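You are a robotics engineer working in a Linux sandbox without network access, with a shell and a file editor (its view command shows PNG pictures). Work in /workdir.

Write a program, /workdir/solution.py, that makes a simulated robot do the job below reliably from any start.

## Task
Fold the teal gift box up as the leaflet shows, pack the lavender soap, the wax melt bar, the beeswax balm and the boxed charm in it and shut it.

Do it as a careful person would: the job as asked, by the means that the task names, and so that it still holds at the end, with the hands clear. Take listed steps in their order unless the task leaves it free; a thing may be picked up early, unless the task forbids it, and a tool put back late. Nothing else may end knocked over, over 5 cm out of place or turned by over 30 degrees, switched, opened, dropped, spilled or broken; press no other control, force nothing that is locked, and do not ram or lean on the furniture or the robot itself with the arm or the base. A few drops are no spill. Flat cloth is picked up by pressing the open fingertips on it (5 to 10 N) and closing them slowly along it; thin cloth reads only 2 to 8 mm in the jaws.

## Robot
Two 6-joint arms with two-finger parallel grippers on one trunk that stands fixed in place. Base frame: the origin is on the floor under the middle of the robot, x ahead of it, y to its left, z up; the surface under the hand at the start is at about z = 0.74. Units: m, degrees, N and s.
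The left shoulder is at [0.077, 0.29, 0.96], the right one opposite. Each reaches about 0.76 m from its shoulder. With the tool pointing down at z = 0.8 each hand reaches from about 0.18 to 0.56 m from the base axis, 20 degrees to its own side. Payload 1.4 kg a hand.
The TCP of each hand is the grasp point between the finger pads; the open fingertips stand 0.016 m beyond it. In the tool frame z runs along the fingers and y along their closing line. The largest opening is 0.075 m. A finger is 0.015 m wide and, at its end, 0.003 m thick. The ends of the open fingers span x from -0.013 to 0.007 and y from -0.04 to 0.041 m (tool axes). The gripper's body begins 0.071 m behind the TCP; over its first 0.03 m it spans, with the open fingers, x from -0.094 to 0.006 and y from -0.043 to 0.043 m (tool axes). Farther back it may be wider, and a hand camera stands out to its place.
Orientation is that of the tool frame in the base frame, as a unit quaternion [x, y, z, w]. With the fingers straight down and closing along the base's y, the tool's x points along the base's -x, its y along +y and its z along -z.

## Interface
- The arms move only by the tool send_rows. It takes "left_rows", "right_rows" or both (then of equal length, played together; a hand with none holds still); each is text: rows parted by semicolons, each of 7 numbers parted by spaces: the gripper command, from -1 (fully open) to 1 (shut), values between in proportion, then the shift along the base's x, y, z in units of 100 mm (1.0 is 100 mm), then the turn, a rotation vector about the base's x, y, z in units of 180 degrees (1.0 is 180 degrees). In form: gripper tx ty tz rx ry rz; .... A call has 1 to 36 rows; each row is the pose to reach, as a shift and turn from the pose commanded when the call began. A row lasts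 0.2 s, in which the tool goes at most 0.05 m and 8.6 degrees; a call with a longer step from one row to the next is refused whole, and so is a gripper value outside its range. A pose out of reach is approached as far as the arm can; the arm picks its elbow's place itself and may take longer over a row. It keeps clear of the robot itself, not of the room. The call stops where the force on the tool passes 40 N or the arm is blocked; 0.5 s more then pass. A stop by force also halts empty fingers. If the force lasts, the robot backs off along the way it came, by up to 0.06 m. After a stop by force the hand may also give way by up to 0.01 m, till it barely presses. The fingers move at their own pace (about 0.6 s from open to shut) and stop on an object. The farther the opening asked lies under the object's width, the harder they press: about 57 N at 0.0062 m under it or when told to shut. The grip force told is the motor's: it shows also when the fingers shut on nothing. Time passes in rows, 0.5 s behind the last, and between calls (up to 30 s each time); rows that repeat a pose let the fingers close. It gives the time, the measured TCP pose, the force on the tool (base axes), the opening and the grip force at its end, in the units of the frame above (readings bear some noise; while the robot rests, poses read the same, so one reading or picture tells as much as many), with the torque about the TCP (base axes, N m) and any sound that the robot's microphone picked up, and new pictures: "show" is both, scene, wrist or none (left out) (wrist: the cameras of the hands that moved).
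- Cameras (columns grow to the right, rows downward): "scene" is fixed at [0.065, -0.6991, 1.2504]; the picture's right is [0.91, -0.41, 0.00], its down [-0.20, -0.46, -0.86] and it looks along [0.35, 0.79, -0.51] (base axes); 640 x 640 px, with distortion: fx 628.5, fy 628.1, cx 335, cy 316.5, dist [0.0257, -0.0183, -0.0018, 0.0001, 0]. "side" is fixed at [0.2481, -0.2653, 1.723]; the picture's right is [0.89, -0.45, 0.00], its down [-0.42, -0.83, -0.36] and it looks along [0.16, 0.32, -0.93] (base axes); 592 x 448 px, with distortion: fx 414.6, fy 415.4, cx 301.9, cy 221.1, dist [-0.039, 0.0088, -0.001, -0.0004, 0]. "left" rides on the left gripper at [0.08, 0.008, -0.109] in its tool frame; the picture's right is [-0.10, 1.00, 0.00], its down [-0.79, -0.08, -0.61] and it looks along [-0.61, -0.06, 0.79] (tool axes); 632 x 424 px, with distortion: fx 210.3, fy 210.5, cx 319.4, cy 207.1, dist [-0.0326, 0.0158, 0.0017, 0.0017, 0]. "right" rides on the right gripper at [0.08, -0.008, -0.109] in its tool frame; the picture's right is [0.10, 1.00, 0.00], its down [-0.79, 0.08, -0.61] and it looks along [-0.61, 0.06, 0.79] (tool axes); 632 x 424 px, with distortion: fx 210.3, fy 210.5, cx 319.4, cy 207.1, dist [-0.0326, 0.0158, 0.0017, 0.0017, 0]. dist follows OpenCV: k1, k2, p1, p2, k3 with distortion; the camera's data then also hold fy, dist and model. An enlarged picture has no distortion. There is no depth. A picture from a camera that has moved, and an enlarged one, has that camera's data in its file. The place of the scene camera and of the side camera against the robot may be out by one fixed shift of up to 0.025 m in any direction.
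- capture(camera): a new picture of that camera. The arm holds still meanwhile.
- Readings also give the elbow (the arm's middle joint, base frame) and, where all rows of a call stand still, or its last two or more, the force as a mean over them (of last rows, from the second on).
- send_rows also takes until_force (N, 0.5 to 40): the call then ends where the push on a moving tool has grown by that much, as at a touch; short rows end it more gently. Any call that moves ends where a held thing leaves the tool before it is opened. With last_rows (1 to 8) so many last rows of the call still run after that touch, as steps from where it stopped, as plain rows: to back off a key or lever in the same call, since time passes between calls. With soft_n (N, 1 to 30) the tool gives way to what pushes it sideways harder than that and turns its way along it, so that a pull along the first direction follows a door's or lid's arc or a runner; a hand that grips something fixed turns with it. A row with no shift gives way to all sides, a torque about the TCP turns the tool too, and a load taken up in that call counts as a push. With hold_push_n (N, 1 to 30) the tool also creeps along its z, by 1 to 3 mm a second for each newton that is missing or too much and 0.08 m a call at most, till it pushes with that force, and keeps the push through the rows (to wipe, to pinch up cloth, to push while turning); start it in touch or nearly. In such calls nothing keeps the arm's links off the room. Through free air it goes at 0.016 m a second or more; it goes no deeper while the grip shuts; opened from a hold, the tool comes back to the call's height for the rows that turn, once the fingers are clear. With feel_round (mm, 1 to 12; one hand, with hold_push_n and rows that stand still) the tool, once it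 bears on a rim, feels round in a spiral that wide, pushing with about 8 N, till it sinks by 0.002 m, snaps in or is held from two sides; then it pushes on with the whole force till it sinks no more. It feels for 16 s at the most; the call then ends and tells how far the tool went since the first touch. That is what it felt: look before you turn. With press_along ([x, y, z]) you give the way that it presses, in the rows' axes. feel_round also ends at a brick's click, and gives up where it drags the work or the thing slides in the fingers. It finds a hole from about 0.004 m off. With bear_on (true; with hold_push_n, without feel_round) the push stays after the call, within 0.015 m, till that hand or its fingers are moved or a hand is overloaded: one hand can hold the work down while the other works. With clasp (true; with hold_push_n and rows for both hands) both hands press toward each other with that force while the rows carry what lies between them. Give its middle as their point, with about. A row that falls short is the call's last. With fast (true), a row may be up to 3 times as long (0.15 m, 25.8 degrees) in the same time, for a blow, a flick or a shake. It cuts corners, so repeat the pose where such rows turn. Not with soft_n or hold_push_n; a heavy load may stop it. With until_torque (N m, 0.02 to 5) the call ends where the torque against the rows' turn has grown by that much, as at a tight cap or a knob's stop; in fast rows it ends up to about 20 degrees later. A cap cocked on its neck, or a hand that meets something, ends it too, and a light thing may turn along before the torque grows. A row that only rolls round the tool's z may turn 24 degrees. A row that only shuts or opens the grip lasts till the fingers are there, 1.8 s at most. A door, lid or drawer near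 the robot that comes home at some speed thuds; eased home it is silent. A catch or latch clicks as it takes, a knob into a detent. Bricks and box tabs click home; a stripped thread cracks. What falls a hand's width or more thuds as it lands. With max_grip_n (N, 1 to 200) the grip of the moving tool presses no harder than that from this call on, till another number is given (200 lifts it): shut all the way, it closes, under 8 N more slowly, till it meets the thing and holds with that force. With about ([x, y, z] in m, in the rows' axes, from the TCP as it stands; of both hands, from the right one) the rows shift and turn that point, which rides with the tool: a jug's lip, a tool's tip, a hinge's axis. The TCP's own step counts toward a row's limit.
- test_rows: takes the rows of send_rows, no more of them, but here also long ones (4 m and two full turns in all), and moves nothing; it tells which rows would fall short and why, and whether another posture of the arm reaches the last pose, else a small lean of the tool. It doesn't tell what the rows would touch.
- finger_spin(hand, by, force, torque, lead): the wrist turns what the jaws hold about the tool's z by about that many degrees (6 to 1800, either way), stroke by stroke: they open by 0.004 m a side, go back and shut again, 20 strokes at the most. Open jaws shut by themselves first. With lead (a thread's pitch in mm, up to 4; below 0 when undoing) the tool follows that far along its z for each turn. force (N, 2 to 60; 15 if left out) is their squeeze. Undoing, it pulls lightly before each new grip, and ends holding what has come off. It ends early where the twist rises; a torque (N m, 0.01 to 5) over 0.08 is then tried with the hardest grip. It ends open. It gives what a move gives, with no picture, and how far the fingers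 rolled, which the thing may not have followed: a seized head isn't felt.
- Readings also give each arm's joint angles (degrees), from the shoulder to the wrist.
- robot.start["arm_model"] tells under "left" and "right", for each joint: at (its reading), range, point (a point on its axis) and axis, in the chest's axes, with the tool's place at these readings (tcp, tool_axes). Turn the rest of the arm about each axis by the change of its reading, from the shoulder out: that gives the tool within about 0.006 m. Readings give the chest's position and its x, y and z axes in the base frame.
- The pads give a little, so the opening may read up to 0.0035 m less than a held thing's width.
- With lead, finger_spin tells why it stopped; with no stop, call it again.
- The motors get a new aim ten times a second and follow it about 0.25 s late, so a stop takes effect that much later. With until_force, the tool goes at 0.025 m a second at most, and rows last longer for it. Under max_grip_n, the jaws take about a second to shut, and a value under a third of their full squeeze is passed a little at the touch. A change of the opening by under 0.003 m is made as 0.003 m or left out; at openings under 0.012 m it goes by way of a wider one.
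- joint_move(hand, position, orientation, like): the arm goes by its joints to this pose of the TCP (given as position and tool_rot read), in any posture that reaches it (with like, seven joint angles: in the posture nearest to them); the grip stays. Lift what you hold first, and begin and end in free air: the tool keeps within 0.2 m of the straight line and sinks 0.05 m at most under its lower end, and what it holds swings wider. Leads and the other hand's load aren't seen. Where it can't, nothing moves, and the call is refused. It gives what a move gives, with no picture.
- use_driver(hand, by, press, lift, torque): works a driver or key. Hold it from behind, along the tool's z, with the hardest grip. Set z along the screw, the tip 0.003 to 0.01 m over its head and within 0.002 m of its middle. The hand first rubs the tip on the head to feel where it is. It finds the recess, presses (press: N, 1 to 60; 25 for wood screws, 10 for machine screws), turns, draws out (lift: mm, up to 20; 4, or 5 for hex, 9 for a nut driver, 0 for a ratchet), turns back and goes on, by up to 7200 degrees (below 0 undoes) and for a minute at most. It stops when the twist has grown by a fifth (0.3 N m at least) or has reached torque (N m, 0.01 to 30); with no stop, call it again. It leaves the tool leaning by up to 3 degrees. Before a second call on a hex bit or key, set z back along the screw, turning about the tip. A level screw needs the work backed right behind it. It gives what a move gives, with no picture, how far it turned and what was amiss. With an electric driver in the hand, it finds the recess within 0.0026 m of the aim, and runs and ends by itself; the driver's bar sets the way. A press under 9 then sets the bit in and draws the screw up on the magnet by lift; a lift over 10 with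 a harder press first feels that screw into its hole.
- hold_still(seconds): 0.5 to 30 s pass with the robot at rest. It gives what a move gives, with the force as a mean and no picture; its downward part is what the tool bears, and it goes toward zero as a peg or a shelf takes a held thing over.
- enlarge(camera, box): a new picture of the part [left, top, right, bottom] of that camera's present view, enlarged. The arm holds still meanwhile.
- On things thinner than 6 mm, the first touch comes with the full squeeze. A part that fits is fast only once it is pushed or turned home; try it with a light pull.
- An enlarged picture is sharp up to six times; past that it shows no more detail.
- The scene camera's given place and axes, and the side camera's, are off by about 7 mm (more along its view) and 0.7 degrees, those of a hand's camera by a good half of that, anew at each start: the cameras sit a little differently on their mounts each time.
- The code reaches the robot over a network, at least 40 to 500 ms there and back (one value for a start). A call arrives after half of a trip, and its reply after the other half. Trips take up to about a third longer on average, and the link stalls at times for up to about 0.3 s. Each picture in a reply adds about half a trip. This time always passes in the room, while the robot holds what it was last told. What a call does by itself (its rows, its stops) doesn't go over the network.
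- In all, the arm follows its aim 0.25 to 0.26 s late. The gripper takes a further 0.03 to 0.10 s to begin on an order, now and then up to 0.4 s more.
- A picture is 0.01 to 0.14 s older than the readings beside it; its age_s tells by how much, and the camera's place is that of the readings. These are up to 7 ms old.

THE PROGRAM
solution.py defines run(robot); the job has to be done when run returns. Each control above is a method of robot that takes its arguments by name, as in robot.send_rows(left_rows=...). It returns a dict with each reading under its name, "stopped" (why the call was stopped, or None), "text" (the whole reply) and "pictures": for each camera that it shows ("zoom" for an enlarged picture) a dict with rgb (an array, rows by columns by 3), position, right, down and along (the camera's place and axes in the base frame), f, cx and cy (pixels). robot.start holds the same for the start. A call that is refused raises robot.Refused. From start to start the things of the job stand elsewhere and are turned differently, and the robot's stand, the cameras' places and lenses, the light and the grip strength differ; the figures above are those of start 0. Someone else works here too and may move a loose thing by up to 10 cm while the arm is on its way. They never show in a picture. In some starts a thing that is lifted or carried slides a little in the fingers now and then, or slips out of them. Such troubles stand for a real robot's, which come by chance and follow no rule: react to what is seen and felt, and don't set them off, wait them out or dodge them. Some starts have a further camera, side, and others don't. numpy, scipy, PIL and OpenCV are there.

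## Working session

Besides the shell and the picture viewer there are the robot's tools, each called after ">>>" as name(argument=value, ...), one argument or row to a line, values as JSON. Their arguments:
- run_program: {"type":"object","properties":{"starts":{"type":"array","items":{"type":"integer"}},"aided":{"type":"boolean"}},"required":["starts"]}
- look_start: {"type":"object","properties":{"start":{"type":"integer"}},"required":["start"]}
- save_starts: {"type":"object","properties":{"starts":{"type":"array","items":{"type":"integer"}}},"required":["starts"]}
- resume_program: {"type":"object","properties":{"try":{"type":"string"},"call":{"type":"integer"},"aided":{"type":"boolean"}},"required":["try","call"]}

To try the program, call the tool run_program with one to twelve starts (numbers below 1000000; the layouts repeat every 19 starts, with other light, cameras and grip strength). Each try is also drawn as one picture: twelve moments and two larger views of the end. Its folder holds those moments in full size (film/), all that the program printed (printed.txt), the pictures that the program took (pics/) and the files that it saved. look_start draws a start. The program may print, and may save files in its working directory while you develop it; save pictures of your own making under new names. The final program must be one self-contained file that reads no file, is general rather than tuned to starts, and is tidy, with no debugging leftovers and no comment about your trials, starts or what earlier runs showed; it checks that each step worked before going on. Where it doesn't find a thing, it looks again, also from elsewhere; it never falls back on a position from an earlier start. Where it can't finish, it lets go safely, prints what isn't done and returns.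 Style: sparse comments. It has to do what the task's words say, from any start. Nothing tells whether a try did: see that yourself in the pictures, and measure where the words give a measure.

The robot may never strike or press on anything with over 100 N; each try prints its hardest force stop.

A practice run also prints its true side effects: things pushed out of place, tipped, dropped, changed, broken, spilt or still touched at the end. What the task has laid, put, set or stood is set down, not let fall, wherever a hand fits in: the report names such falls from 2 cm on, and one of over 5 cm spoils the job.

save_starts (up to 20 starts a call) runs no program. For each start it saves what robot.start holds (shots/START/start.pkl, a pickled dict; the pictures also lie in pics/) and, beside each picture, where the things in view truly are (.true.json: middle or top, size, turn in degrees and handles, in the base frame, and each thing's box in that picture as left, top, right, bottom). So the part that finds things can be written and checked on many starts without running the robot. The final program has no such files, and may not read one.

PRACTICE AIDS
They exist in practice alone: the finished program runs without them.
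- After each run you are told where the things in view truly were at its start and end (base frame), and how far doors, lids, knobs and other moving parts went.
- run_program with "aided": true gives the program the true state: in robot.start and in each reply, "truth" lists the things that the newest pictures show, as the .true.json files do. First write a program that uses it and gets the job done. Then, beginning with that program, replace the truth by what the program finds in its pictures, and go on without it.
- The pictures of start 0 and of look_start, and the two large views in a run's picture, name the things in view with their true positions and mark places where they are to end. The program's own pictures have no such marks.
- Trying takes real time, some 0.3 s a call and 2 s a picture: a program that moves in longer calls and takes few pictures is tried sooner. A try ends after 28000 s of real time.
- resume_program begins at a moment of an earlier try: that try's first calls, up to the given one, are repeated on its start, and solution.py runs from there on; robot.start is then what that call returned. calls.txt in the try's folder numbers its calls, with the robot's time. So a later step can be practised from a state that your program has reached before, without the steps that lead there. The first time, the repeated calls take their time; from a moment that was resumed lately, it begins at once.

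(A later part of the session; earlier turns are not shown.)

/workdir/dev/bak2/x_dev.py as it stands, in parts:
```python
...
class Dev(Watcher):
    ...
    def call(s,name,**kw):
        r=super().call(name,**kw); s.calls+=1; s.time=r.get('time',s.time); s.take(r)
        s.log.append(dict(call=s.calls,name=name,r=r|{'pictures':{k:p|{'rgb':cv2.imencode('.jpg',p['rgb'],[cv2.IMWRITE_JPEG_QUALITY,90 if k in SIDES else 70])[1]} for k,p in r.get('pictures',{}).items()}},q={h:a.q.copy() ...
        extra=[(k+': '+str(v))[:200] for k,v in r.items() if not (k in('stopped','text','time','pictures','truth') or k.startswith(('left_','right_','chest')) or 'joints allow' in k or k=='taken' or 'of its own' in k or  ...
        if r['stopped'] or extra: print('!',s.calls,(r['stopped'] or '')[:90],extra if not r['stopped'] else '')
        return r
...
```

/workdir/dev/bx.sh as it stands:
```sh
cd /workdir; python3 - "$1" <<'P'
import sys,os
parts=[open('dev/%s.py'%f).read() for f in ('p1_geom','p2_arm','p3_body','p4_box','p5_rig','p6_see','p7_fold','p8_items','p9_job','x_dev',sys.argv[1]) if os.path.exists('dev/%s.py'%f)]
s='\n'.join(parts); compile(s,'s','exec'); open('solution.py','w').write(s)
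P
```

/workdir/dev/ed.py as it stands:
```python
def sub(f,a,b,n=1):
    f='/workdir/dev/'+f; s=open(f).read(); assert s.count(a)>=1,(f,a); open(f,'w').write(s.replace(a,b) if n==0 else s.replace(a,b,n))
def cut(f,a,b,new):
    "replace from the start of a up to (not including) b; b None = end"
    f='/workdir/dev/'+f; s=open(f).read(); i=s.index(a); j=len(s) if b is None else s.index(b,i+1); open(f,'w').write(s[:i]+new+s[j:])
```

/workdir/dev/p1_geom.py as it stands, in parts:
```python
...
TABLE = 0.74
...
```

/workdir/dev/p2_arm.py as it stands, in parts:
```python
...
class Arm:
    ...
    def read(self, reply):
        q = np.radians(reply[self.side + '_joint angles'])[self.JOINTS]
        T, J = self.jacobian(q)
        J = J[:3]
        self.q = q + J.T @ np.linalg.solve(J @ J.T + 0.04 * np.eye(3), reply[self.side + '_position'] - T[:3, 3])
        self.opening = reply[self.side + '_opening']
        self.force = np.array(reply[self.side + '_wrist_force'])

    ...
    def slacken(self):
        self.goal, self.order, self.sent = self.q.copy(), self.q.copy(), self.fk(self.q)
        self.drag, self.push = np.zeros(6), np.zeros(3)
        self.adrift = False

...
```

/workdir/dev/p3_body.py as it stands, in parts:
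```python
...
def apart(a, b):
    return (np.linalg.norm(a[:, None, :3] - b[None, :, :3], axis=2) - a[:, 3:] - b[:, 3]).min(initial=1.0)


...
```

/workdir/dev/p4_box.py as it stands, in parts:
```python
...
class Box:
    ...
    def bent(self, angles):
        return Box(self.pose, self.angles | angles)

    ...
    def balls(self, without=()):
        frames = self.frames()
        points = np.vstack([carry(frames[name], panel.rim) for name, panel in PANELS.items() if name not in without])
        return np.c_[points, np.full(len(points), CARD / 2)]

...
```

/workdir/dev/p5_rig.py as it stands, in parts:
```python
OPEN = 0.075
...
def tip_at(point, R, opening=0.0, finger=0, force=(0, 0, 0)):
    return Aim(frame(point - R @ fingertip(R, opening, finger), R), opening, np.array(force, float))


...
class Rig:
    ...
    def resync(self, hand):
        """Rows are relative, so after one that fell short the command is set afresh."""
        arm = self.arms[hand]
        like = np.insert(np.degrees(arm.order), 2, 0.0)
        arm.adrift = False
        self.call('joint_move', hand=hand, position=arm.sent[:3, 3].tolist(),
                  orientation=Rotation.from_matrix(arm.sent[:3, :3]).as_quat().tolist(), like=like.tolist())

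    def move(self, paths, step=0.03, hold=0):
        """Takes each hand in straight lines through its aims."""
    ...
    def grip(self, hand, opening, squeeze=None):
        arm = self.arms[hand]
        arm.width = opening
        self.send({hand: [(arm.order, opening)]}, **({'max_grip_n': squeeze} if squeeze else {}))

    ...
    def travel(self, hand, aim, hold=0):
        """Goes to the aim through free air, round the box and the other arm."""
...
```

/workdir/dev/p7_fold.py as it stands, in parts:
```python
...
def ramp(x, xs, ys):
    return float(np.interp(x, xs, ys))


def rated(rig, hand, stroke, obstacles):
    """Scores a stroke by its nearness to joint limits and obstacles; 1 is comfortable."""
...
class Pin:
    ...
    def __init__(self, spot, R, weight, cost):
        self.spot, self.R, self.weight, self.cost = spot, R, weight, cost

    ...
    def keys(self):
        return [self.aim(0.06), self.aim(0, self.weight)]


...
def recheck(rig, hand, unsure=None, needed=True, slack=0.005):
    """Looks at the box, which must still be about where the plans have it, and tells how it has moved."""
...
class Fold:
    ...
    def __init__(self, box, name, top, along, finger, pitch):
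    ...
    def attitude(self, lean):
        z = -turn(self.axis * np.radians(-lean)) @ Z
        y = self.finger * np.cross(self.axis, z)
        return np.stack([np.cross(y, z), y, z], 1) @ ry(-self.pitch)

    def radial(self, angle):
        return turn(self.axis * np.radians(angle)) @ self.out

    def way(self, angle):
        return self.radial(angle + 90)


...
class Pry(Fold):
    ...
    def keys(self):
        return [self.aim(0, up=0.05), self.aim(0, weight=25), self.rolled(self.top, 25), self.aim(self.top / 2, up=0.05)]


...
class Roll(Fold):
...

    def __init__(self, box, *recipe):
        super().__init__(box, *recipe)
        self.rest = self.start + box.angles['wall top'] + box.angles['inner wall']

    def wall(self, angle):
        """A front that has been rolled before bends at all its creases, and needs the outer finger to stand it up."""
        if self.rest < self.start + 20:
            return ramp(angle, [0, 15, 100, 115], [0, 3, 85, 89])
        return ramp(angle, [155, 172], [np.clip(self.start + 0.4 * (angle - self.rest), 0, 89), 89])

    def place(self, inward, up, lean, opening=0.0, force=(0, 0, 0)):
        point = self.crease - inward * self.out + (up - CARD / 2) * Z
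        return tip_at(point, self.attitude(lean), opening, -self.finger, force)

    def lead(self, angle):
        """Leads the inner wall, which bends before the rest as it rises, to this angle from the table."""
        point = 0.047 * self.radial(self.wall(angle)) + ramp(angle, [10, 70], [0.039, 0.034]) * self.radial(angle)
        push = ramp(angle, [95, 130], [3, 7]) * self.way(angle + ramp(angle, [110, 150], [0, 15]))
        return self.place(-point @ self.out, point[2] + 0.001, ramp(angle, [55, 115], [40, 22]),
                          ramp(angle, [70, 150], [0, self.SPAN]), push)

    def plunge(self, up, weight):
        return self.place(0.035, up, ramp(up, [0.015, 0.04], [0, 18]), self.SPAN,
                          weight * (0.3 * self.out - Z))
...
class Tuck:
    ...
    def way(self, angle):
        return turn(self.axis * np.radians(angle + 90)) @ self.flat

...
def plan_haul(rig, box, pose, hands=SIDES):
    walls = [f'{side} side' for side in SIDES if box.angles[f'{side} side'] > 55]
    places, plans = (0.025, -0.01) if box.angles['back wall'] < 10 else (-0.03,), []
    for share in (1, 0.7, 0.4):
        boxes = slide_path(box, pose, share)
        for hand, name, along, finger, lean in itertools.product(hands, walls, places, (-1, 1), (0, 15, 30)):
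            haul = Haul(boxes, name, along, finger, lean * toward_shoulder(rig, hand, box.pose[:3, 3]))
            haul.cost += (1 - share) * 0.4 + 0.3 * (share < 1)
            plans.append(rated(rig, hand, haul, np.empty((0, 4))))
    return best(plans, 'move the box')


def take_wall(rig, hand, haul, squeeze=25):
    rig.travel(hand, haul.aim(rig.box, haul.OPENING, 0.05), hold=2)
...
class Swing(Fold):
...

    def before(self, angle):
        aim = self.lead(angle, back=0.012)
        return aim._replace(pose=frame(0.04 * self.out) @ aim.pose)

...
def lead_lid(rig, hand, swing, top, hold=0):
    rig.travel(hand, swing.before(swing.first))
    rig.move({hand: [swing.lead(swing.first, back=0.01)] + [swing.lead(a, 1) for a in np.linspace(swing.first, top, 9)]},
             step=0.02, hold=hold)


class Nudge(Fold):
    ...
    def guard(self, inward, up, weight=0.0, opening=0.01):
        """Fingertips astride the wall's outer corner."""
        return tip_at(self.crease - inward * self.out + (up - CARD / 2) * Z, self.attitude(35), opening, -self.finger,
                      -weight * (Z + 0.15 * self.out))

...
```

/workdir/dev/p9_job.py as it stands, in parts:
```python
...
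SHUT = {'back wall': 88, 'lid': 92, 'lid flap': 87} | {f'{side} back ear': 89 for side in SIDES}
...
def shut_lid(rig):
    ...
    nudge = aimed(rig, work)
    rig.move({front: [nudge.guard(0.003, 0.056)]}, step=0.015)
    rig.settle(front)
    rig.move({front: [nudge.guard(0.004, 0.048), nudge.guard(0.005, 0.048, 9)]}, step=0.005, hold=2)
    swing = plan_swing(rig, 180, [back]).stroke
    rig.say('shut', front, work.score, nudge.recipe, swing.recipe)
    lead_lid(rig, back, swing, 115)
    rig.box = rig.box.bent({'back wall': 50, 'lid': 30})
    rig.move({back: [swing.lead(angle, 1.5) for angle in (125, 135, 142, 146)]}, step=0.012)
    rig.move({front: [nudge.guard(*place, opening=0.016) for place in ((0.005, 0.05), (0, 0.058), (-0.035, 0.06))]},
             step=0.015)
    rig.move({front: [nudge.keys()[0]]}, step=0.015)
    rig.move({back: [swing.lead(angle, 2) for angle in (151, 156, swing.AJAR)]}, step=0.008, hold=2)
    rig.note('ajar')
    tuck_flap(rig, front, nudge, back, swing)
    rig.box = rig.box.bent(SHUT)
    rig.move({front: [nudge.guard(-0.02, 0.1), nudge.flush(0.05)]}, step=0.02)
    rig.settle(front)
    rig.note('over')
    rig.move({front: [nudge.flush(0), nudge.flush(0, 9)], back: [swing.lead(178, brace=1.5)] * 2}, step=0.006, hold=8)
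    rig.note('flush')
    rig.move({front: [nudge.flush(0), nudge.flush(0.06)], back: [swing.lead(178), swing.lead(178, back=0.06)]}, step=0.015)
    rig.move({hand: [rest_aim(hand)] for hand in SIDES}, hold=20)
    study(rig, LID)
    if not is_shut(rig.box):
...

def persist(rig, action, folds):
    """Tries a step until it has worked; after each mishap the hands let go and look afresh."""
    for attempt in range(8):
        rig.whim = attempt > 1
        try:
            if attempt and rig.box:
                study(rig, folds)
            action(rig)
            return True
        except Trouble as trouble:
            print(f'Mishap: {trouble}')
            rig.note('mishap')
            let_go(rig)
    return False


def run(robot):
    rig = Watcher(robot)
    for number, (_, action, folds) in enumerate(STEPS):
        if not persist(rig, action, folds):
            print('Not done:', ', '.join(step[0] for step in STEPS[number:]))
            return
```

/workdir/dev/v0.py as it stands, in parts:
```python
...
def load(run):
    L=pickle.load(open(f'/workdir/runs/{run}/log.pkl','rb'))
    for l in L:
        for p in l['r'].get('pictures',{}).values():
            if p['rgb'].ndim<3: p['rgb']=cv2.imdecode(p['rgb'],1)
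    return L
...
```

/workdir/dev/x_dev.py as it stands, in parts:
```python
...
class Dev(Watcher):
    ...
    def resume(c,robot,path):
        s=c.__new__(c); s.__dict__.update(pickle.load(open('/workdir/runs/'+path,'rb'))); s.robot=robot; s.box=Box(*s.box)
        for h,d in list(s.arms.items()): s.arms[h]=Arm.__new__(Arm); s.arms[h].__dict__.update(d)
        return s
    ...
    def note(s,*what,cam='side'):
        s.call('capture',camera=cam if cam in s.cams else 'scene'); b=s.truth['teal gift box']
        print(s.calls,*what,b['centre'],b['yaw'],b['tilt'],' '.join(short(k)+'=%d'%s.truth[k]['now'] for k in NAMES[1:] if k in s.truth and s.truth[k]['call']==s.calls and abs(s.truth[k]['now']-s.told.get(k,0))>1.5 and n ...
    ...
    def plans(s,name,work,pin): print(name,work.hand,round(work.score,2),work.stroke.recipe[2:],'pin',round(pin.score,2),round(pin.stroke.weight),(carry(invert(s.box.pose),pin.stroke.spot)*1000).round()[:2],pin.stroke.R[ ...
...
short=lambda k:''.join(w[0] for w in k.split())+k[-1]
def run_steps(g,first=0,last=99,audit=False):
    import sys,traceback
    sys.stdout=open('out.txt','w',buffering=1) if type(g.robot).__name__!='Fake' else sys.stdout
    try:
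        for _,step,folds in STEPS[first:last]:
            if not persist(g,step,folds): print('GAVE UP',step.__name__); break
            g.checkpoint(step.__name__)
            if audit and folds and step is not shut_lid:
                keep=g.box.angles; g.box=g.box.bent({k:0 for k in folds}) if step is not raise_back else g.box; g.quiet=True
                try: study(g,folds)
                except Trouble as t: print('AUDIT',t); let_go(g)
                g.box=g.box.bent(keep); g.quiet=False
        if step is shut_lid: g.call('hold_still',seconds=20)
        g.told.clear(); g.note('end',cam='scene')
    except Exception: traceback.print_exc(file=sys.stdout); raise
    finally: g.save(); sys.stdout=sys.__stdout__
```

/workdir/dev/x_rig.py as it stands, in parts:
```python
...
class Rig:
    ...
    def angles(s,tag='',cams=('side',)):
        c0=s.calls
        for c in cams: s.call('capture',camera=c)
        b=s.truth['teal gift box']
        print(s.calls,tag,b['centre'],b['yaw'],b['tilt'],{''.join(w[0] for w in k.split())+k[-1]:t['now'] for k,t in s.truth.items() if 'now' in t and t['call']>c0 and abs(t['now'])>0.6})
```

```bash
cd /workdir; grep checkpoint runs/068_start19/out.txt | tr '\n' ';'; grep -n "^678 \|^635 \|^198 " runs/068_start31/calls.txt runs/068_start25/calls.txt | cut -c1-120; cat > dev/go.sh <<'E'
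# go.sh 'python body of run(robot)'
cd /workdir; printf 'def run(robot):\n%s\n' "$1" | sed '2,$s/^/    /' > dev/e20.py; sh dev/bx.sh e20
E
cat >> dev/x_dev.py <<'E'
def rejoin(robot,path,call):
    g=Dev.resume(robot,path); g.calls=call; g.call('hold_still',seconds=0.5)
    for h,a in g.arms.items(): a.slacken(); a.width=a.opening; g.resync(h)
    return g
E
sh dev/go.sh "g=rejoin(robot,'068_start31/pack.pkl',678); g.box=g.box.bent(SHUT); study(g,LID); run_steps(g,9)"
```

```text
checkpoint survey call 34 t 53.5;checkpoint clear_table call 91 t 139.6;checkpoint fold_sides call 194 t 343.4;checkpoint fold_ears call 254 t 468.4;checkpoint fold_wings call 346 t 651.8;checkpoint fold_front call 391 t 745.9;checkpoint fold_flap call 430 t 821.5;checkpoint raise_back call 448 t 867.5;checkpoint pack call 522 t 992.7;checkpoint shut_lid call 566 t 1083.6;runs/068_start31/calls.txt:198:198 428.1 s capture
runs/068_start31/calls.txt:635:635 1371.6 s capture
runs/068_start31/calls.txt:678:678 1477.2 s capture
runs/068_start25/calls.txt:198:198 331.9 s capture
runs/068_start25/calls.txt:635:635 1246.4 s capture
runs/068_start25/calls.txt:678:678 1343.6 s send_rows
```

>>> resume_program(
  try="068_start31",
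  call=678,
  aided=true,
)

```text
start 31: the program ran to its end; ended at 2720 s after 503 calls; force stops 0; side effects: none; picture: runs/070_start31/film.png
truly, at the start (base frame, m): teal gift box middle [0.451, 0.06, 0.741], turned 68.0 degrees; lavender soap middle [0.318, 0.307, 0.749], turned 5.0 degrees; teal gift box inside top [0.449, 0.061, 0.743], turned 68.0 degrees; wax melt bar middle [0.65, 0.221, 0.748], turned 50.0 degrees; beeswax balm middle [0.53, -0.179, 0.749], turned 113.0 degrees; boxed charm middle [0.385, -0.249, 0.748], turned -9.0 degrees; teal gift box left back ear middle [0.317, -0.009, 0.741], turned to 0.0 degrees (shut 90.0, open 0.0); teal gift box left side middle [0.408, -0.046, 0.741], turned to 0.0 degrees (shut 90.0, open 0.0); teal gift box lid middle [0.271, 0.132, 0.741], turned to -0.0 degrees (shut 90.0, open 0.0); teal gift box back wall middle [0.359, 0.097, 0.741], turned to -0.0 degrees (shut 90.0, open 0.0); teal gift box right lid wing middle [0.307, 0.23, 0.741], turned to 0.0 degrees (shut 90.0, open 0.0); teal gift box left lid wing middle [0.23, 0.037, 0.741], turned to 0.0 degrees (shut 90.0, open 0.0); teal gift box lid flap middle [0.188, 0.166, 0.741], turned to -0.0 degrees (shut 90.0, open 0.0); teal gift box left front ear middle [0.503, -0.083, 0.741], turned to -0.0 degrees (shut 90.0, open 0.0); teal gift box right back ear middle [0.402, 0.203, 0.741], turned to 0.0 degrees (shut 90.0, open 0.0); teal gift box right side middle [0.493, 0.166, 0.741], turned to 0.0 degrees (shut 90.0, open 0.0)
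truly, at the end (base frame, m): teal gift box middle [0.383, 0.064, 0.741], turned -179.0 degrees; lavender soap middle [0.349, 0.051, 0.752], turned -17.0 degrees; teal gift box inside top [0.383, 0.062, 0.743], turned -179.0 degrees; wax melt bar middle [0.414, 0.091, 0.751], turned 1.0 degrees; beeswax balm middle [0.421, 0.044, 0.752], turned 123.0 degrees; boxed charm middle [0.35, 0.098, 0.751], turned -3.0 degrees; teal gift box wall top middle [0.382, 0.137, 0.787], turned to 82.6 degrees (shut 90.0, open 0.0); teal gift box front wall middle [0.382, 0.141, 0.764], turned to 89.4 degrees (shut 90.0, open 0.0); teal gift box inner wall middle [0.382, 0.133, 0.765], turned to 96.4 degrees (shut 90.0, open 0.0); teal gift box right side middle [0.292, 0.062, 0.764], turned to 89.9 degrees (shut 90.0, open 0.0); teal gift box lid middle [0.385, -0.038, 0.829], turned to 79.6 degrees (shut 90.0, open 0.0); teal gift box right lid wing middle [0.301, -0.022, 0.828], turned to 101.3 degrees (shut 90.0, open 0.0); teal gift box lid flap middle [0.384, -0.004, 0.898], turned to 79.3 degrees (shut 90.0, open 0.0); teal gift box left side middle [0.475, 0.065, 0.764], turned to 90.3 degrees (shut 90.0, open 0.0); teal gift box back wall middle [0.385, -0.034, 0.751], turned to 23.5 degrees (shut 90.0, open 0.0); teal gift box left lid wing middle [0.469, -0.02, 0.828], turned to 100.5 degrees (shut 90.0, open 0.0)
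truly, parts that move: teal gift box left back ear turns from 90 (shut) to 0 (open) degrees: 0 at the start, -74.5 to 172 on the way, 103.6 at the end; teal gift box left side turns from 90 (shut) to 0 (open) degrees: 0 at the start, 0 to 159.4 on the way, 90.3 at the end; teal gift box lid turns from 90 (shut) to 0 (open) degrees: -0 at the start, -2.7 to 128.2 on the way, 79.6 at the end; teal gift box back wall turns from 90 (shut) to 0 (open) degrees: -0 at the start, -1.7 to 90.6 on the way, 23.5 at the end; teal gift box right lid wing turns from 90 (shut) to 0 (open) degrees: 0 at the start, 0 to 172 on the way, 101.3 at the end; teal gift box left lid wing turns from 90 (shut) to 0 (open) degrees: 0 at the start, 0 to 172 on the way, 100.5 at the end; teal gift box lid flap turns from 90 (shut) to 0 (open) degrees: -0 at the start, -0 to 135.1 on the way, 79.3 at the end; teal gift box left front ear turns from 90 (shut) to 0 (open) degrees: -0 at the start, -74.6 to 142.1 on the way, 89.6 at the end
689  look l 341/419 [ 3  1 -1] bwl=69/50 ld=23/52 lfp=63/26
689  look l 306/354 [3 1 0] bwl=69/50 ld=24/52 lfp=55/26
689  look r FAILED
689  look r 158/167 [ 2  1 -1] bwl=66/50 ld=29/52 lfp=49/26
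691  look l 330/370 [1 1 0] bwl=59 ld=40/52 lfp=39/26
693  look l 397/430  
693  look l 263/298  
693  look r 161/166  
693  look l 334/370  
693 studied 4 bwl=53/50 ld=47/52 lfp=32/26
```

```bash
cd /workdir; grep -v ' look ' runs/070_start31/out.txt | cut -c1-150 | head -50; head -12 runs/070_start31/printed.txt | cut -c1-150
```

```text
700 shut left 1.0 ('front wall', 108, 0, 1, 8) ('back wall', 180, 0, -1, 8)
707 ajar [0.388, 0.098, 0.763] -178.0 14 fwl=89 wtp=81 iwl=97 bwl=66 ld=60 lfer=89 lber=92 rse=91 rfer=89 rber=91
712   nudged 4.5 48.64722329484331
Mishap: the flap is not between the hands
713 mishap [0.39, 0.066, 0.75] -178.0 6 bwl=90 ld=54 lfp=52 lber=90
736 studied 5 bwl=50/52 ld=56/54 lfp=30/31
736 haul left right side 0.89
741   grip 0.0024
Mishap: the box is not seen where it should be
749 mishap [0.392, 0.016, 0.741] -179.0 0 lfp=31 lse=91 rse=88
772 studied 6 bwl=12/12 ld=57/57 lfp=32/31
779 shut left 0.9603253982418758 ('front wall', 108, 0, 1, 15) ('back wall', 180, 0, -1, 8)
786 ajar [0.394, 0.035, 0.741] -179.0 0 bwl=51 ld=103 lber=159 llwg=119 rber=156 rlwg=120
791   nudged 4.5 8.958765403862895
792   nudged 6.5 5.972281569426224
793   nudged 8.293070392356556 -17.450979187100852
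794   lowered 3.5 17.038493043277537
795   lowered 5 16.18764114334359
796   lowered 6.5 15.835705610042439
797   lowered 8 15.284830514298742
798   lowered 10 12.599118760957095
Mishap: the lid does not go down
799 mishap [0.393, 0.071, 0.741] -176.0 0 bwl=42 ld=105 lfp=134 llwg=111 rlwg=112
821 studied 5 bwl=19/42 ld=63/65 lfp=79/79
821 haul right right side 0.66
826   grip 0.0024
837 shut left 0.8897657205471069 ('front wall', 108, 0, 1, 15) ('back wall', 180, 0, -1, 8)
844 ajar [0.381, 0.041, 0.741] -179.0 0 bwl=45 ld=109 lfp=64 rber=165 rlwg=111
849   nudged 4.5 -9.142467000292031
850   lowered 3.5 1.5530315876435274
851   lowered 5 0.4672631004468686
852 tucked [0.382, 0.049, 0.741] -179.0 0 bwl=34 ld=120 lfp=108
857 over [0.382, 0.05, 0.741] -179.0 0 bwl=30 ld=125 lfp=79 lber=172 llwg=108 rber=169
859 flush [0.382, 0.05, 0.741] -179.0 0 bwl=27 ld=128 lfp=89 rlwg=108
873 studied 5 bwl=24/23 ld=77/79 lfp=78/79
Mishap: the lid has sprung open
874 mishap [0.383, 0.052, 0.741] -180.0 0 bwl=23 ld=79 lfp=79 rlwg=101
894 studied 5 bwl=24/23 ld=77/79 lfp=78/79
894 haul left right side 0.86
899   grip 0.0024
910 shut left 0.8510278705246659 ('front wall', 108, 0, 1, 15) ('back wall', 180, 0, -1, 15)
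917 ajar [0.379, 0.051, 0.741] 180.0 0 bwl=40 ld=115 lfp=72 lber=169 rlwg=107
922   nudged 4.5 -12.412372592039562
923   lowered 3.5 0.3499364060699506
924 tucked [0.38, 0.058, 0.741] -180.0 0 bwl=30 ld=124 lfp=100
929 over [0.38, 0.059, 0.741] -180.0 0 lfp=79 lber=171
931 flush [0.38, 0.059, 0.741] -180.0 0 bwl=26 ld=128 lfp=89
945 studied 5 bwl=23/27 ld=77/79 lfp=78/79
Mishap: the lid has sprung open
946 mishap [0.381, 0.06, 0.741] -180.0 0 ld=79 lfp=79 rlwg=101
689  look l 341/419 [ 3  1 -1] bwl=69/50 ld=23/52 lfp=63/26
689  look l 306/354 [3 1 0] bwl=69/50 ld=24/52 lfp=55/26
689  look r FAILED
689  look r 158/167 [ 2  1 -1] bwl=66/50 ld=29/52 lfp=49/26
691  look l 330/370 [1 1 0] bwl=59 ld=40/52 lfp=39/26
693  look l 397/430  
693  look l 263/298  
693  look r 161/166  
693  look l 334/370  
693 studied 4 bwl=53/50 ld=47/52 lfp=32/26
```

```bash
cd /workdir; cat > /tmp/e.py <<'E'
exec(open('/workdir/dev/ed.py').read())
cut('p7_fold.py',"    def __init__(self, box, *recipe):\n        super().__init__(box, *recipe)\n        self.rest = self.start + box.angles['lid']","    def before(self",'''    def __init__(self, box, *recipe):
        super().__init__(box, *recipe)
        self.creased = box.angles['lid'] > 30
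        self.first = np.clip(self.start + box.angles['lid'] - 8, 10, 130)

    def posture(self, angle):
        """The wall's angle, and the inner finger's distance from the lid's crease, lean and opening."""
        if self.creased:
            # Pushed far out, a creased lid would come down before the wall is up, with its wings on the ears.
            span = [146, self.AJAR]
            return (ramp(angle, [self.first, 146], [self.start - 7, 90]), ramp(angle, span + [180], [0.017, 0.069, 0.066]),
                    ramp(angle, span, [45, 25]), ramp(angle, span, [0.028, OPEN]))
        return (ramp(angle, [0, 100, 110], [0, 88, 90]),
                ramp(angle, [115, 142, 156, self.AJAR, 180], [0.125, 0.06, 0.06, 0.069, 0.066]),
                ramp(angle, [60, 120], [40, 25]), ramp(angle, [115, 140], [0, OPEN]))

    def lead(self, angle, force=0.0, back=0.0, brace=0.0):
        """The angle is the lid's, from the table."""
        wall, radius, lean, opening = self.posture(angle)
        point = self.crease + 0.045 * self.radial(wall) + radius * self.radial(angle) - (back + 0.002) * self.way(angle)
        return tip_at(point, self.attitude(lean), opening, -self.finger, force * self.way(angle) - brace * self.out)

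''')
sub('p7_fold.py',"    rig.travel(hand, swing.before(swing.first))\n","    rig.travel(hand, swing.before(swing.first))\n    rig.grip(hand, rig.arms[hand].width)\n")
sub('p7_fold.py','''    for share in (1, 0.7, 0.4):
''','''    tall = box.balls()[box.balls()[:, 2] > TABLE + 0.055]
    for share in (1, 0.7, 0.4):
''')
sub('p7_fold.py','''            haul.cost += (1 - share) * 0.4 + 0.3 * (share < 1)
            plans.append(rated(rig, hand, haul, np.empty((0, 4))))
''','''            haul.cost += (1 - share) * 0.4 + 0.3 * (share < 1)
            plan = rated(rig, hand, haul, np.empty((0, 4)))
            if plan.hand:
                room = apart(np.vstack(plan.balls[:2]), tall)
                plans.append(plan._replace(score=min(plan.score, 0.4 + room / 0.025 - haul.cost)))
''')
sub('p9_job.py',"    rig.move({front: [nudge.guard(*place, opening=0.016)","    rig.note('upright')\n    rig.move({front: [nudge.guard(*place, opening=0.016)")
sub('x_dev.py',"def run_steps(g,first=0,last=99,audit=False):","def run_steps(g,first=0,last=99,audit=False,tries=8):")
sub('x_dev.py',"if not persist(g,step,folds):","if not persist(g,step,folds,tries):")
sub('p9_job.py',"def persist(rig, action, folds):","def persist(rig, action, folds, tries=8):")
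sub('p9_job.py',"for attempt in range(8):","for attempt in range(tries):")
E
python3 /tmp/e.py; sh dev/go.sh "g=rejoin(robot,'068_start31/pack.pkl',678); g.box=g.box.bent(SHUT); g.quiet=True; study(g,LID); run_steps(g,9,tries=3)"
```

```text
(no output)
```

>>> resume_program(
  try="068_start31",
  call=678,
  aided=true,
)

```text
start 31: the program ran to its end; ended at 1857 s after 166 calls; force stops 0; side effects: none; picture: runs/071_start31/film.png
truly, at the start (base frame, m): teal gift box middle [0.451, 0.06, 0.741], turned 68.0 degrees; lavender soap middle [0.318, 0.307, 0.749], turned 5.0 degrees; teal gift box inside top [0.449, 0.061, 0.743], turned 68.0 degrees; wax melt bar middle [0.65, 0.221, 0.748], turned 50.0 degrees; beeswax balm middle [0.53, -0.179, 0.749], turned 113.0 degrees; boxed charm middle [0.385, -0.249, 0.748], turned -9.0 degrees; teal gift box left back ear middle [0.317, -0.009, 0.741], turned to 0.0 degrees (shut 90.0, open 0.0); teal gift box left side middle [0.408, -0.046, 0.741], turned to 0.0 degrees (shut 90.0, open 0.0); teal gift box lid middle [0.271, 0.132, 0.741], turned to -0.0 degrees (shut 90.0, open 0.0); teal gift box back wall middle [0.359, 0.097, 0.741], turned to -0.0 degrees (shut 90.0, open 0.0); teal gift box right lid wing middle [0.307, 0.23, 0.741], turned to 0.0 degrees (shut 90.0, open 0.0); teal gift box left lid wing middle [0.23, 0.037, 0.741], turned to 0.0 degrees (shut 90.0, open 0.0); teal gift box lid flap middle [0.188, 0.166, 0.741], turned to -0.0 degrees (shut 90.0, open 0.0); teal gift box left front ear middle [0.503, -0.083, 0.741], turned to -0.0 degrees (shut 90.0, open 0.0); teal gift box right back ear middle [0.402, 0.203, 0.741], turned to 0.0 degrees (shut 90.0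, open 0.0); teal gift box right side middle [0.493, 0.166, 0.741], turned to 0.0 degrees (shut 90.0, open 0.0)
truly, at the end (base frame, m): teal gift box middle [0.383, 0.072, 0.741], turned 177.0 degrees; lavender soap middle [0.345, 0.036, 0.752], turned -2.0 degrees; wax melt bar middle [0.413, 0.097, 0.751], turned -4.0 degrees; beeswax balm middle [0.42, 0.032, 0.752], turned 109.0 degrees; boxed charm middle [0.348, 0.103, 0.751], turned 4.0 degrees; teal gift box wall top middle [0.387, 0.145, 0.787], turned to 85.7 degrees (shut 90.0, open 0.0); teal gift box front wall middle [0.387, 0.149, 0.764], turned to 89.4 degrees (shut 90.0, open 0.0); teal gift box inner wall middle [0.387, 0.141, 0.765], turned to 93.4 degrees (shut 90.0, open 0.0); teal gift box lid flap middle [0.38, 0.027, 0.912], turned to 79.6 degrees (shut 90.0, open 0.0); teal gift box right side middle [0.291, 0.077, 0.764], turned to 90.1 degrees (shut 90.0, open 0.0); teal gift box right lid wing middle [0.295, 0.01, 0.844], turned to 100.5 degrees (shut 90.0, open 0.0); teal gift box lid middle [0.378, -0.012, 0.846], turned to 54.2 degrees (shut 90.0, open 0.0); teal gift box left side middle [0.474, 0.066, 0.764], turned to 90.3 degrees (shut 90.0, open 0.0); teal gift box back wall middle [0.377, -0.018, 0.759], turned to 52.4 degrees (shut 90.0, open 0.0); teal gift box left lid wing middle [0.463, 0.0, 0.844], turned to 99.7 degrees (shut 90.0, open 0.0); teal gift box right back ear middle [0.312, 0.002, 0.764], turned to 88.6 degrees (shut 90.0, open 0.0)
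truly, parts that move: teal gift box left back ear turns from 90 (shut) to 0 (open) degrees: 0 at the start, 0 to 90.1 on the way, 88.8 at the end; teal gift box left side turns from 90 (shut) to 0 (open) degrees: 0 at the start, 0 to 90.3 on the way, 90.3 at the end; teal gift box lid turns from 90 (shut) to 0 (open) degrees: -0 at the start, -0 to 79.8 on the way, 54.2 at the end; teal gift box back wall turns from 90 (shut) to 0 (open) degrees: -0 at the start, -0 to 90.6 on the way, 52.4 at the end; teal gift box right lid wing turns from 90 (shut) to 0 (open) degrees: 0 at the start, 0 to 100.7 on the way, 100.5 at the end; teal gift box left lid wing turns from 90 (shut) to 0 (open) degrees: 0 at the start, 0 to 99.9 on the way, 99.7 at the end; teal gift box lid flap turns from 90 (shut) to 0 (open) degrees: -0 at the start, -0 to 136.1 on the way, 79.6 at the end; teal gift box left front ear turns from 90 (shut) to 0 (open) degrees: -0 at the start, -0 to 89.6 on the way, 89.6 at the end
693 studied 5 bwl=50/50 ld=51/52 lfp=29/26
```

```bash
cd /workdir; grep -v ' look ' runs/071_start31/out.txt | cut -c1-150 | head -50
```

```text
700 shut left 1.0 ('front wall', 108, 0, 1, 8) ('back wall', 180, 0, -1, 8)
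705 upright [0.384, 0.026, 0.741] 180.0 0 fwl=90 wtp=84 iwl=94 bwl=88 ld=59 lfp=26 lber=89 rfer=89 rber=89 rlwg=100
709 ajar [0.387, 0.07, 0.741] 179.0 0 bwl=79 ld=61
714   nudged 4.5 4.514734923954489
715   nudged 5.928683730988622 -25.07373204008352
Mishap: the flap is not between the hands
716 mishap [0.389, 0.11, 0.741] -180.0 0 bwl=61 ld=52 lfp=109 llwg=99 rse=90
738 studied 5 bwl=51/52 ld=53/54 lfp=61/60
738 haul left left side 0.02
743   grip 0.0024
754 shut left 1.0 ('front wall', 108, 0, 1, 8) ('back wall', 180, 0, -1, 8)
759 upright [0.38, 0.027, 0.741] 179.0 0 bwl=88 ld=59 lfp=60
763 ajar [0.383, 0.072, 0.741] 178.0 0 bwl=79 ld=61
768   nudged 4.5 -0.27720727829183556
769   lowered 3.5 7.116719746899647
770   lowered 5 6.622221787278115
771   lowered 6.5 6.127133885980518
772   lowered 8 5.639449917137163
773   lowered 10 5.134993441606728
Mishap: the lid does not go down
774 mishap [0.384, 0.076, 0.741] 178.0 0 lfp=134
796 studied 5 bwl=51/53 ld=55/54 lfp=77/80
796 haul left left side 0.0
801   grip 0.0024
812 shut left 0.6930421546725357 ('front wall', 108, 0, 1, -5) ('back wall', 180, 0, -1, 35)
817 upright [0.381, 0.03, 0.741] 179.0 0 bwl=88 lfp=79
821 ajar [0.387, 0.072, 0.741] 179.0 0 bwl=80
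826   nudged 4.5 -5.582286333042141
827   lowered 3.5 8.557169803003696
828   lowered 5 8.112531790725907
829   lowered 6.5 7.652840627116131
830   lowered 8 7.362868499054542
831   lowered 10 6.148181391590457
Mishap: the lid does not go down
832 mishap [0.387, 0.072, 0.741] 178.0 0 bwl=82 ld=66 lfp=127
GAVE UP shut_lid
844 end [0.383, 0.072, 0.741] 177.0 0 fwl=89 wtp=85 iwl=93 bwl=52 ld=54 lfp=79 lse=90 llwg=99 rse=90 rber=88 rlwg=100
```

```bash
cd /workdir; cat > /tmp/e.py <<'E'
exec(open('/workdir/dev/ed.py').read())
cut('p7_fold.py',"            span = [146, self.AJAR]","        return (ramp(angle, [0, 100, 110]",'''            return (ramp(angle, [self.first, 140], [self.start - 7, 90]), ramp(angle, [140, 146, 180], [0.019, 0.069, 0.066]),
                    ramp(angle, [140, 146, self.AJAR], [47, 39, 25]), ramp(angle, [140, 146], [0.028, OPEN]))
''')
sub('p9_job.py',"for angle in (125, 135, 142, 146)]","for angle in (125, 135, 140, 143, 146)]")
E
python3 /tmp/e.py; sh dev/bx.sh e20
```

```text
(no output)
```

>>> resume_program(
  try="068_start31",
  call=678,
  aided=true,
)

```text
start 31: the program ran to its end; ended at 1660 s after 69 calls; force stops 0; side effects: none; picture: runs/072_start31/film.png
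truly, at the start (base frame, m): teal gift box middle [0.451, 0.06, 0.741], turned 68.0 degrees; lavender soap middle [0.318, 0.307, 0.749], turned 5.0 degrees; teal gift box inside top [0.449, 0.061, 0.743], turned 68.0 degrees; wax melt bar middle [0.65, 0.221, 0.748], turned 50.0 degrees; beeswax balm middle [0.53, -0.179, 0.749], turned 113.0 degrees; boxed charm middle [0.385, -0.249, 0.748], turned -9.0 degrees; teal gift box left back ear middle [0.317, -0.009, 0.741], turned to 0.0 degrees (shut 90.0, open 0.0); teal gift box left side middle [0.408, -0.046, 0.741], turned to 0.0 degrees (shut 90.0, open 0.0); teal gift box lid middle [0.271, 0.132, 0.741], turned to -0.0 degrees (shut 90.0, open 0.0); teal gift box back wall middle [0.359, 0.097, 0.741], turned to -0.0 degrees (shut 90.0, open 0.0); teal gift box right lid wing middle [0.307, 0.23, 0.741], turned to 0.0 degrees (shut 90.0, open 0.0); teal gift box left lid wing middle [0.23, 0.037, 0.741], turned to 0.0 degrees (shut 90.0, open 0.0); teal gift box lid flap middle [0.188, 0.166, 0.741], turned to -0.0 degrees (shut 90.0, open 0.0); teal gift box left front ear middle [0.503, -0.083, 0.741], turned to -0.0 degrees (shut 90.0, open 0.0); teal gift box right back ear middle [0.402, 0.203, 0.741], turned to 0.0 degrees (shut 90.0, open 0.0); teal gift box right side middle [0.493, 0.166, 0.741], turned to 0.0 degrees (shut 90.0, open 0.0)
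truly, at the end (base frame, m): teal gift box middle [0.386, 0.04, 0.741], turned -179.0 degrees; teal gift box wall top middle [0.385, 0.113, 0.787], turned to 83.7 degrees (shut 90.0, open 0.0); teal gift box right front ear middle [0.322, 0.112, 0.764], turned to 89.6 degrees (shut 90.0, open 0.0); teal gift box lid flap middle [0.385, 0.105, 0.783], turned to 90.2 degrees (shut 90.0, open 0.0); teal gift box front wall middle [0.385, 0.116, 0.764], turned to 89.4 degrees (shut 90.0, open 0.0); teal gift box inner wall middle [0.385, 0.109, 0.765], turned to 95.3 degrees (shut 90.0, open 0.0); teal gift box lid middle [0.386, 0.032, 0.794], turned to 87.4 degrees (shut 90.0, open 0.0); teal gift box right lid wing middle [0.302, 0.035, 0.777], turned to 100.7 degrees (shut 90.0, open 0.0); teal gift box right side middle [0.295, 0.039, 0.764], turned to 90.1 degrees (shut 90.0, open 0.0); teal gift box right back ear middle [0.321, -0.035, 0.764], turned to 89.4 degrees (shut 90.0, open 0.0); teal gift box back wall middle [0.387, -0.038, 0.764], turned to 86.7 degrees (shut 90.0, open 0.0); teal gift box left lid wing middle [0.47, 0.037, 0.777], turned to 99.9 degrees (shut 90.0, open 0.0); teal gift box left side middle [0.477, 0.041, 0.764], turned to 90.1 degrees (shut 90.0, open 0.0)
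truly, parts that move: teal gift box left back ear turns from 90 (shut) to 0 (open) degrees: 0 at the start, 0 to 90 on the way, 89.4 at the end; teal gift box left side turns from 90 (shut) to 0 (open) degrees: 0 at the start, 0 to 90.2 on the way, 90.1 at the end; teal gift box lid turns from 90 (shut) to 0 (open) degrees: -0 at the start, -0 to 87.4 on the way, 87.4 at the end; teal gift box back wall turns from 90 (shut) to 0 (open) degrees: -0 at the start, -0 to 90.5 on the way, 86.7 at the end; teal gift box right lid wing turns from 90 (shut) to 0 (open) degrees: 0 at the start, 0 to 100.7 on the way, 100.7 at the end; teal gift box left lid wing turns from 90 (shut) to 0 (open) degrees: 0 at the start, 0 to 99.9 on the way, 99.9 at the end; teal gift box lid flap turns from 90 (shut) to 0 (open) degrees: -0 at the start, -0 to 122.3 on the way, 90.2 at the end; teal gift box left front ear turns from 90 (shut) to 0 (open) degrees: -0 at the start, -0 to -0 on the way, -0 at the end
693 studied 5 bwl=49/50 ld=51/52 lfp=29/26
```

```bash
cd /workdir; grep -v ' look ' runs/072_start31/out.txt | cut -c1-150 | head -50
```

```text
700 shut left 1.0 ('front wall', 108, 0, 1, 8) ('back wall', 180, 0, -1, 8)
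705 upright [0.384, 0.028, 0.741] 180.0 0 fwl=89 wtp=83 iwl=95 bwl=83 ld=67 lfp=26 lber=89 rfer=89 rber=89 rlwg=100
709 ajar [0.384, 0.032, 0.741] -180.0 0 bwl=84 ld=74 llwg=99
714   nudged 4.5 3.6821442169849563
715   nudged 5.720536054246239 -1.0255643967632122
716   lowered 3.5 9.413759552489243
717   lowered 5 8.757481803200129
718   lowered 6.5 8.16642199789408
719   lowered 8 7.308478395410711
720   lowered 10 6.678186627447347
Mishap: the lid does not go down
721 mishap [0.386, 0.039, 0.741] -179.0 0 bwl=90 ld=70 lfp=121
745 studied 6 bwl=86/87 ld=88/87 lfp=68/90
checkpoint shut_lid call 745 t 1626.3
747 end [0.386, 0.04, 0.741] -179.0 0 fwl=89 wtp=83 iwl=95 bwl=86 ld=87 lfp=90 lse=90 llwg=99 rse=90 rfer=89 rber=89 rlwg=100
```

```bash
cd /workdir; cat > /tmp/e.py <<'E'
exec(open('/workdir/dev/ed.py').read())
sub('p9_job.py',"    rig.note('ajar')\n","""    rig.box = rig.box.bent(SHUT | {'back wall': 89, 'lid': 71, 'lid flap': rig.box.angles['lid flap']})
    recheck(rig, front, {'lid': range(58, 84, 2)}, needed=False)
    rig.note('ajar')
""")
sub('p9_job.py',"    rig.box = rig.box.bent(SHUT)\n    rig.move({front: [nudge.guard(-0.02, 0.1)","""    rig.box = rig.box.bent(SHUT | {'lid': 82, 'lid flap': 92})
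    rig.move({front: [nudge.keys()[0]]}, hold=2)
    recheck(rig, front, {'lid': range(66, 92, 2), 'lid flap': range(56, 100, 4)}, needed=False)
    rig.box = rig.box.bent(SHUT)\n    rig.move({front: [nudge.guard(-0.02, 0.1)""")
E
python3 /tmp/e.py; cat >> dev/x_dev.py <<'E'
def pick(robot,batch,name):
    import glob
    ps=glob.glob(f'/workdir/runs/{batch}_start*/{name}.pkl')
    mine=robot.start.get('time')
    p=min(ps,key=lambda p:abs(pickle.load(open(p,'rb'))['time']-mine))
    return Dev.resume(robot,p[len('/workdir/runs/'):])
E
sh dev/go.sh "run_steps(pick(robot,'068','pack'),9,tries=1)"; grep "checkpoint pack" runs/068_start*/out.txt
```

```text
runs/068_start19/out.txt:checkpoint pack call 522 t 992.7
runs/068_start20/out.txt:checkpoint pack call 528 t 1059.4
runs/068_start21/out.txt:checkpoint pack call 582 t 1205.7
runs/068_start22/out.txt:checkpoint pack call 588 t 1202.3
runs/068_start24/out.txt:checkpoint pack call 656 t 1280.2
runs/068_start29/out.txt:checkpoint pack call 580 t 1178.1
runs/068_start31/out.txt:checkpoint pack call 635 t 1371.2
runs/068_start35/out.txt:checkpoint pack call 640 t 1184.8
runs/068_start37/out.txt:checkpoint pack call 535 t 1008.2
```

>>> resume_program(
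  try="068_start31",
  call=635,
  aided=true,
)

```text
start 31: the program ran to its end; ended at 1521 s after 55 calls; force stops 0; side effects: none; picture: runs/073_start31/film.png
truly, at the start (base frame, m): teal gift box middle [0.451, 0.06, 0.741], turned 68.0 degrees; lavender soap middle [0.318, 0.307, 0.749], turned 5.0 degrees; teal gift box inside top [0.449, 0.061, 0.743], turned 68.0 degrees; wax melt bar middle [0.65, 0.221, 0.748], turned 50.0 degrees; beeswax balm middle [0.53, -0.179, 0.749], turned 113.0 degrees; boxed charm middle [0.385, -0.249, 0.748], turned -9.0 degrees; teal gift box left back ear middle [0.317, -0.009, 0.741], turned to 0.0 degrees (shut 90.0, open 0.0); teal gift box left side middle [0.408, -0.046, 0.741], turned to 0.0 degrees (shut 90.0, open 0.0); teal gift box lid middle [0.271, 0.132, 0.741], turned to -0.0 degrees (shut 90.0, open 0.0); teal gift box back wall middle [0.359, 0.097, 0.741], turned to -0.0 degrees (shut 90.0, open 0.0); teal gift box right lid wing middle [0.307, 0.23, 0.741], turned to 0.0 degrees (shut 90.0, open 0.0); teal gift box left lid wing middle [0.23, 0.037, 0.741], turned to 0.0 degrees (shut 90.0, open 0.0); teal gift box lid flap middle [0.188, 0.166, 0.741], turned to -0.0 degrees (shut 90.0, open 0.0); teal gift box left front ear middle [0.503, -0.083, 0.741], turned to -0.0 degrees (shut 90.0, open 0.0); teal gift box right back ear middle [0.402, 0.203, 0.741], turned to 0.0 degrees (shut 90.0, open 0.0); teal gift box right side middle [0.493, 0.166, 0.741], turned to 0.0 degrees (shut 90.0, open 0.0)
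truly, at the end (base frame, m): teal gift box middle [0.384, 0.019, 0.741], turned 179.0 degrees; teal gift box inside top [0.384, 0.017, 0.743], turned 179.0 degrees; teal gift box wall top middle [0.384, 0.093, 0.787], turned to 82.3 degrees (shut 90.0, open 0.0); teal gift box right front ear middle [0.321, 0.093, 0.764], turned to 89.6 degrees (shut 90.0, open 0.0); teal gift box front wall middle [0.384, 0.096, 0.764], turned to 89.4 degrees (shut 90.0, open 0.0); teal gift box inner wall middle [0.384, 0.089, 0.765], turned to 96.7 degrees (shut 90.0, open 0.0); teal gift box lid flap middle [0.384, 0.084, 0.763], turned to 85.0 degrees (shut 90.0, open 0.0); teal gift box right back ear middle [0.317, -0.054, 0.764], turned to 89.4 degrees (shut 90.0, open 0.0); teal gift box back wall middle [0.383, -0.059, 0.764], turned to 87.4 degrees (shut 90.0, open 0.0); teal gift box lid middle [0.383, 0.012, 0.784], turned to 94.6 degrees (shut 90.0, open 0.0); teal gift box right side middle [0.292, 0.02, 0.764], turned to 90.1 degrees (shut 90.0, open 0.0); teal gift box right lid wing middle [0.3, 0.015, 0.767], turned to 100.8 degrees (shut 90.0, open 0.0); teal gift box left side middle [0.475, 0.018, 0.764], turned to 90.1 degrees (shut 90.0, open 0.0)
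truly, parts that move: teal gift box left back ear turns from 90 (shut) to 0 (open) degrees: 0 at the start, -74.5 to 154 on the way, 89.4 at the end; teal gift box left side turns from 90 (shut) to 0 (open) degrees: 0 at the start, 0 to 159.4 on the way, 90.1 at the end; teal gift box lid turns from 90 (shut) to 0 (open) degrees: -0 at the start, -2.7 to 94.6 on the way, 94.6 at the end; teal gift box back wall turns from 90 (shut) to 0 (open) degrees: -0 at the start, -1.7 to 90.6 on the way, 87.4 at the end; teal gift box right lid wing turns from 90 (shut) to 0 (open) degrees: 0 at the start, 0 to 172 on the way, 100.8 at the end; teal gift box left lid wing turns from 90 (shut) to 0 (open) degrees: 0 at the start, 0 to 172 on the way, 100 at the end; teal gift box lid flap turns from 90 (shut) to 0 (open) degrees: -0 at the start, -0 to 114.9 on the way, 85 at the end; teal gift box left front ear turns from 90 (shut) to 0 (open) degrees: -0 at the start, -74.6 to 142.1 on the way, 89.6 at the end
```

```bash
cd /workdir; cat runs/073_start31/out.txt | cut -c1-150 | head -24
```

```text
638  look l 247/271 [1 2 0] 
642 shut left 1.0 ('front wall', 108, 0, 1, 8) ('back wall', 180, 0, -1, 8)
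647 upright [0.384, 0.017, 0.741] 179.0 0 fwl=89 wtp=81 iwl=97 bwl=90 ld=52 lfp=58 lfer=89 lber=90 rfer=89 rber=90
651  look l 196/210 [0 3 0] ld=68/68
652 ajar [0.384, 0.02, 0.741] 179.0 0 ld=68 llwg=100 rlwg=101
657   nudged 4.5 -7.341844513845036
658   lowered 3.5 2.348248793725305
659   lowered 5 1.2702931794325023
660   lowered 6.5 0.8775169043702125
661   lowered 8 0.5653884262338815
662   lowered 10 -1.1593119401763774
663 tucked [0.384, 0.019, 0.741] 180.0 0 bwl=87 ld=80 lfp=114
666  look l 203/215 [-1  5  0] ld=90/95 lfp=92/85
670 over [0.384, 0.019, 0.741] 179.0 0 ld=94 lfp=85
672 flush [0.384, 0.019, 0.741] 179.0 0 
682  look l 405/421 [1 2 0] bwl=86/87 ld=93/95 lfp=87/85
682  look l 414/420 [2 1 0] bwl=90/87 ld=89/95 lfp=87/85
682  look r 532/547 [2 2 0] bwl=91/87 ld=88/95 lfp=87/85
682  look r 494/497 [2 2 0] bwl=94/87 ld=86/95 lfp=87/85
684  look l 373/413 [1 2 0] bwl=86 ld=93/95 lfp=70/85
687  look r 360/392 [1 3 0] bwl=89/87 ld=88/95 lfp=69/85
688  look l 442/461  
688  look l 417/422  
688  look r 441/454  
```

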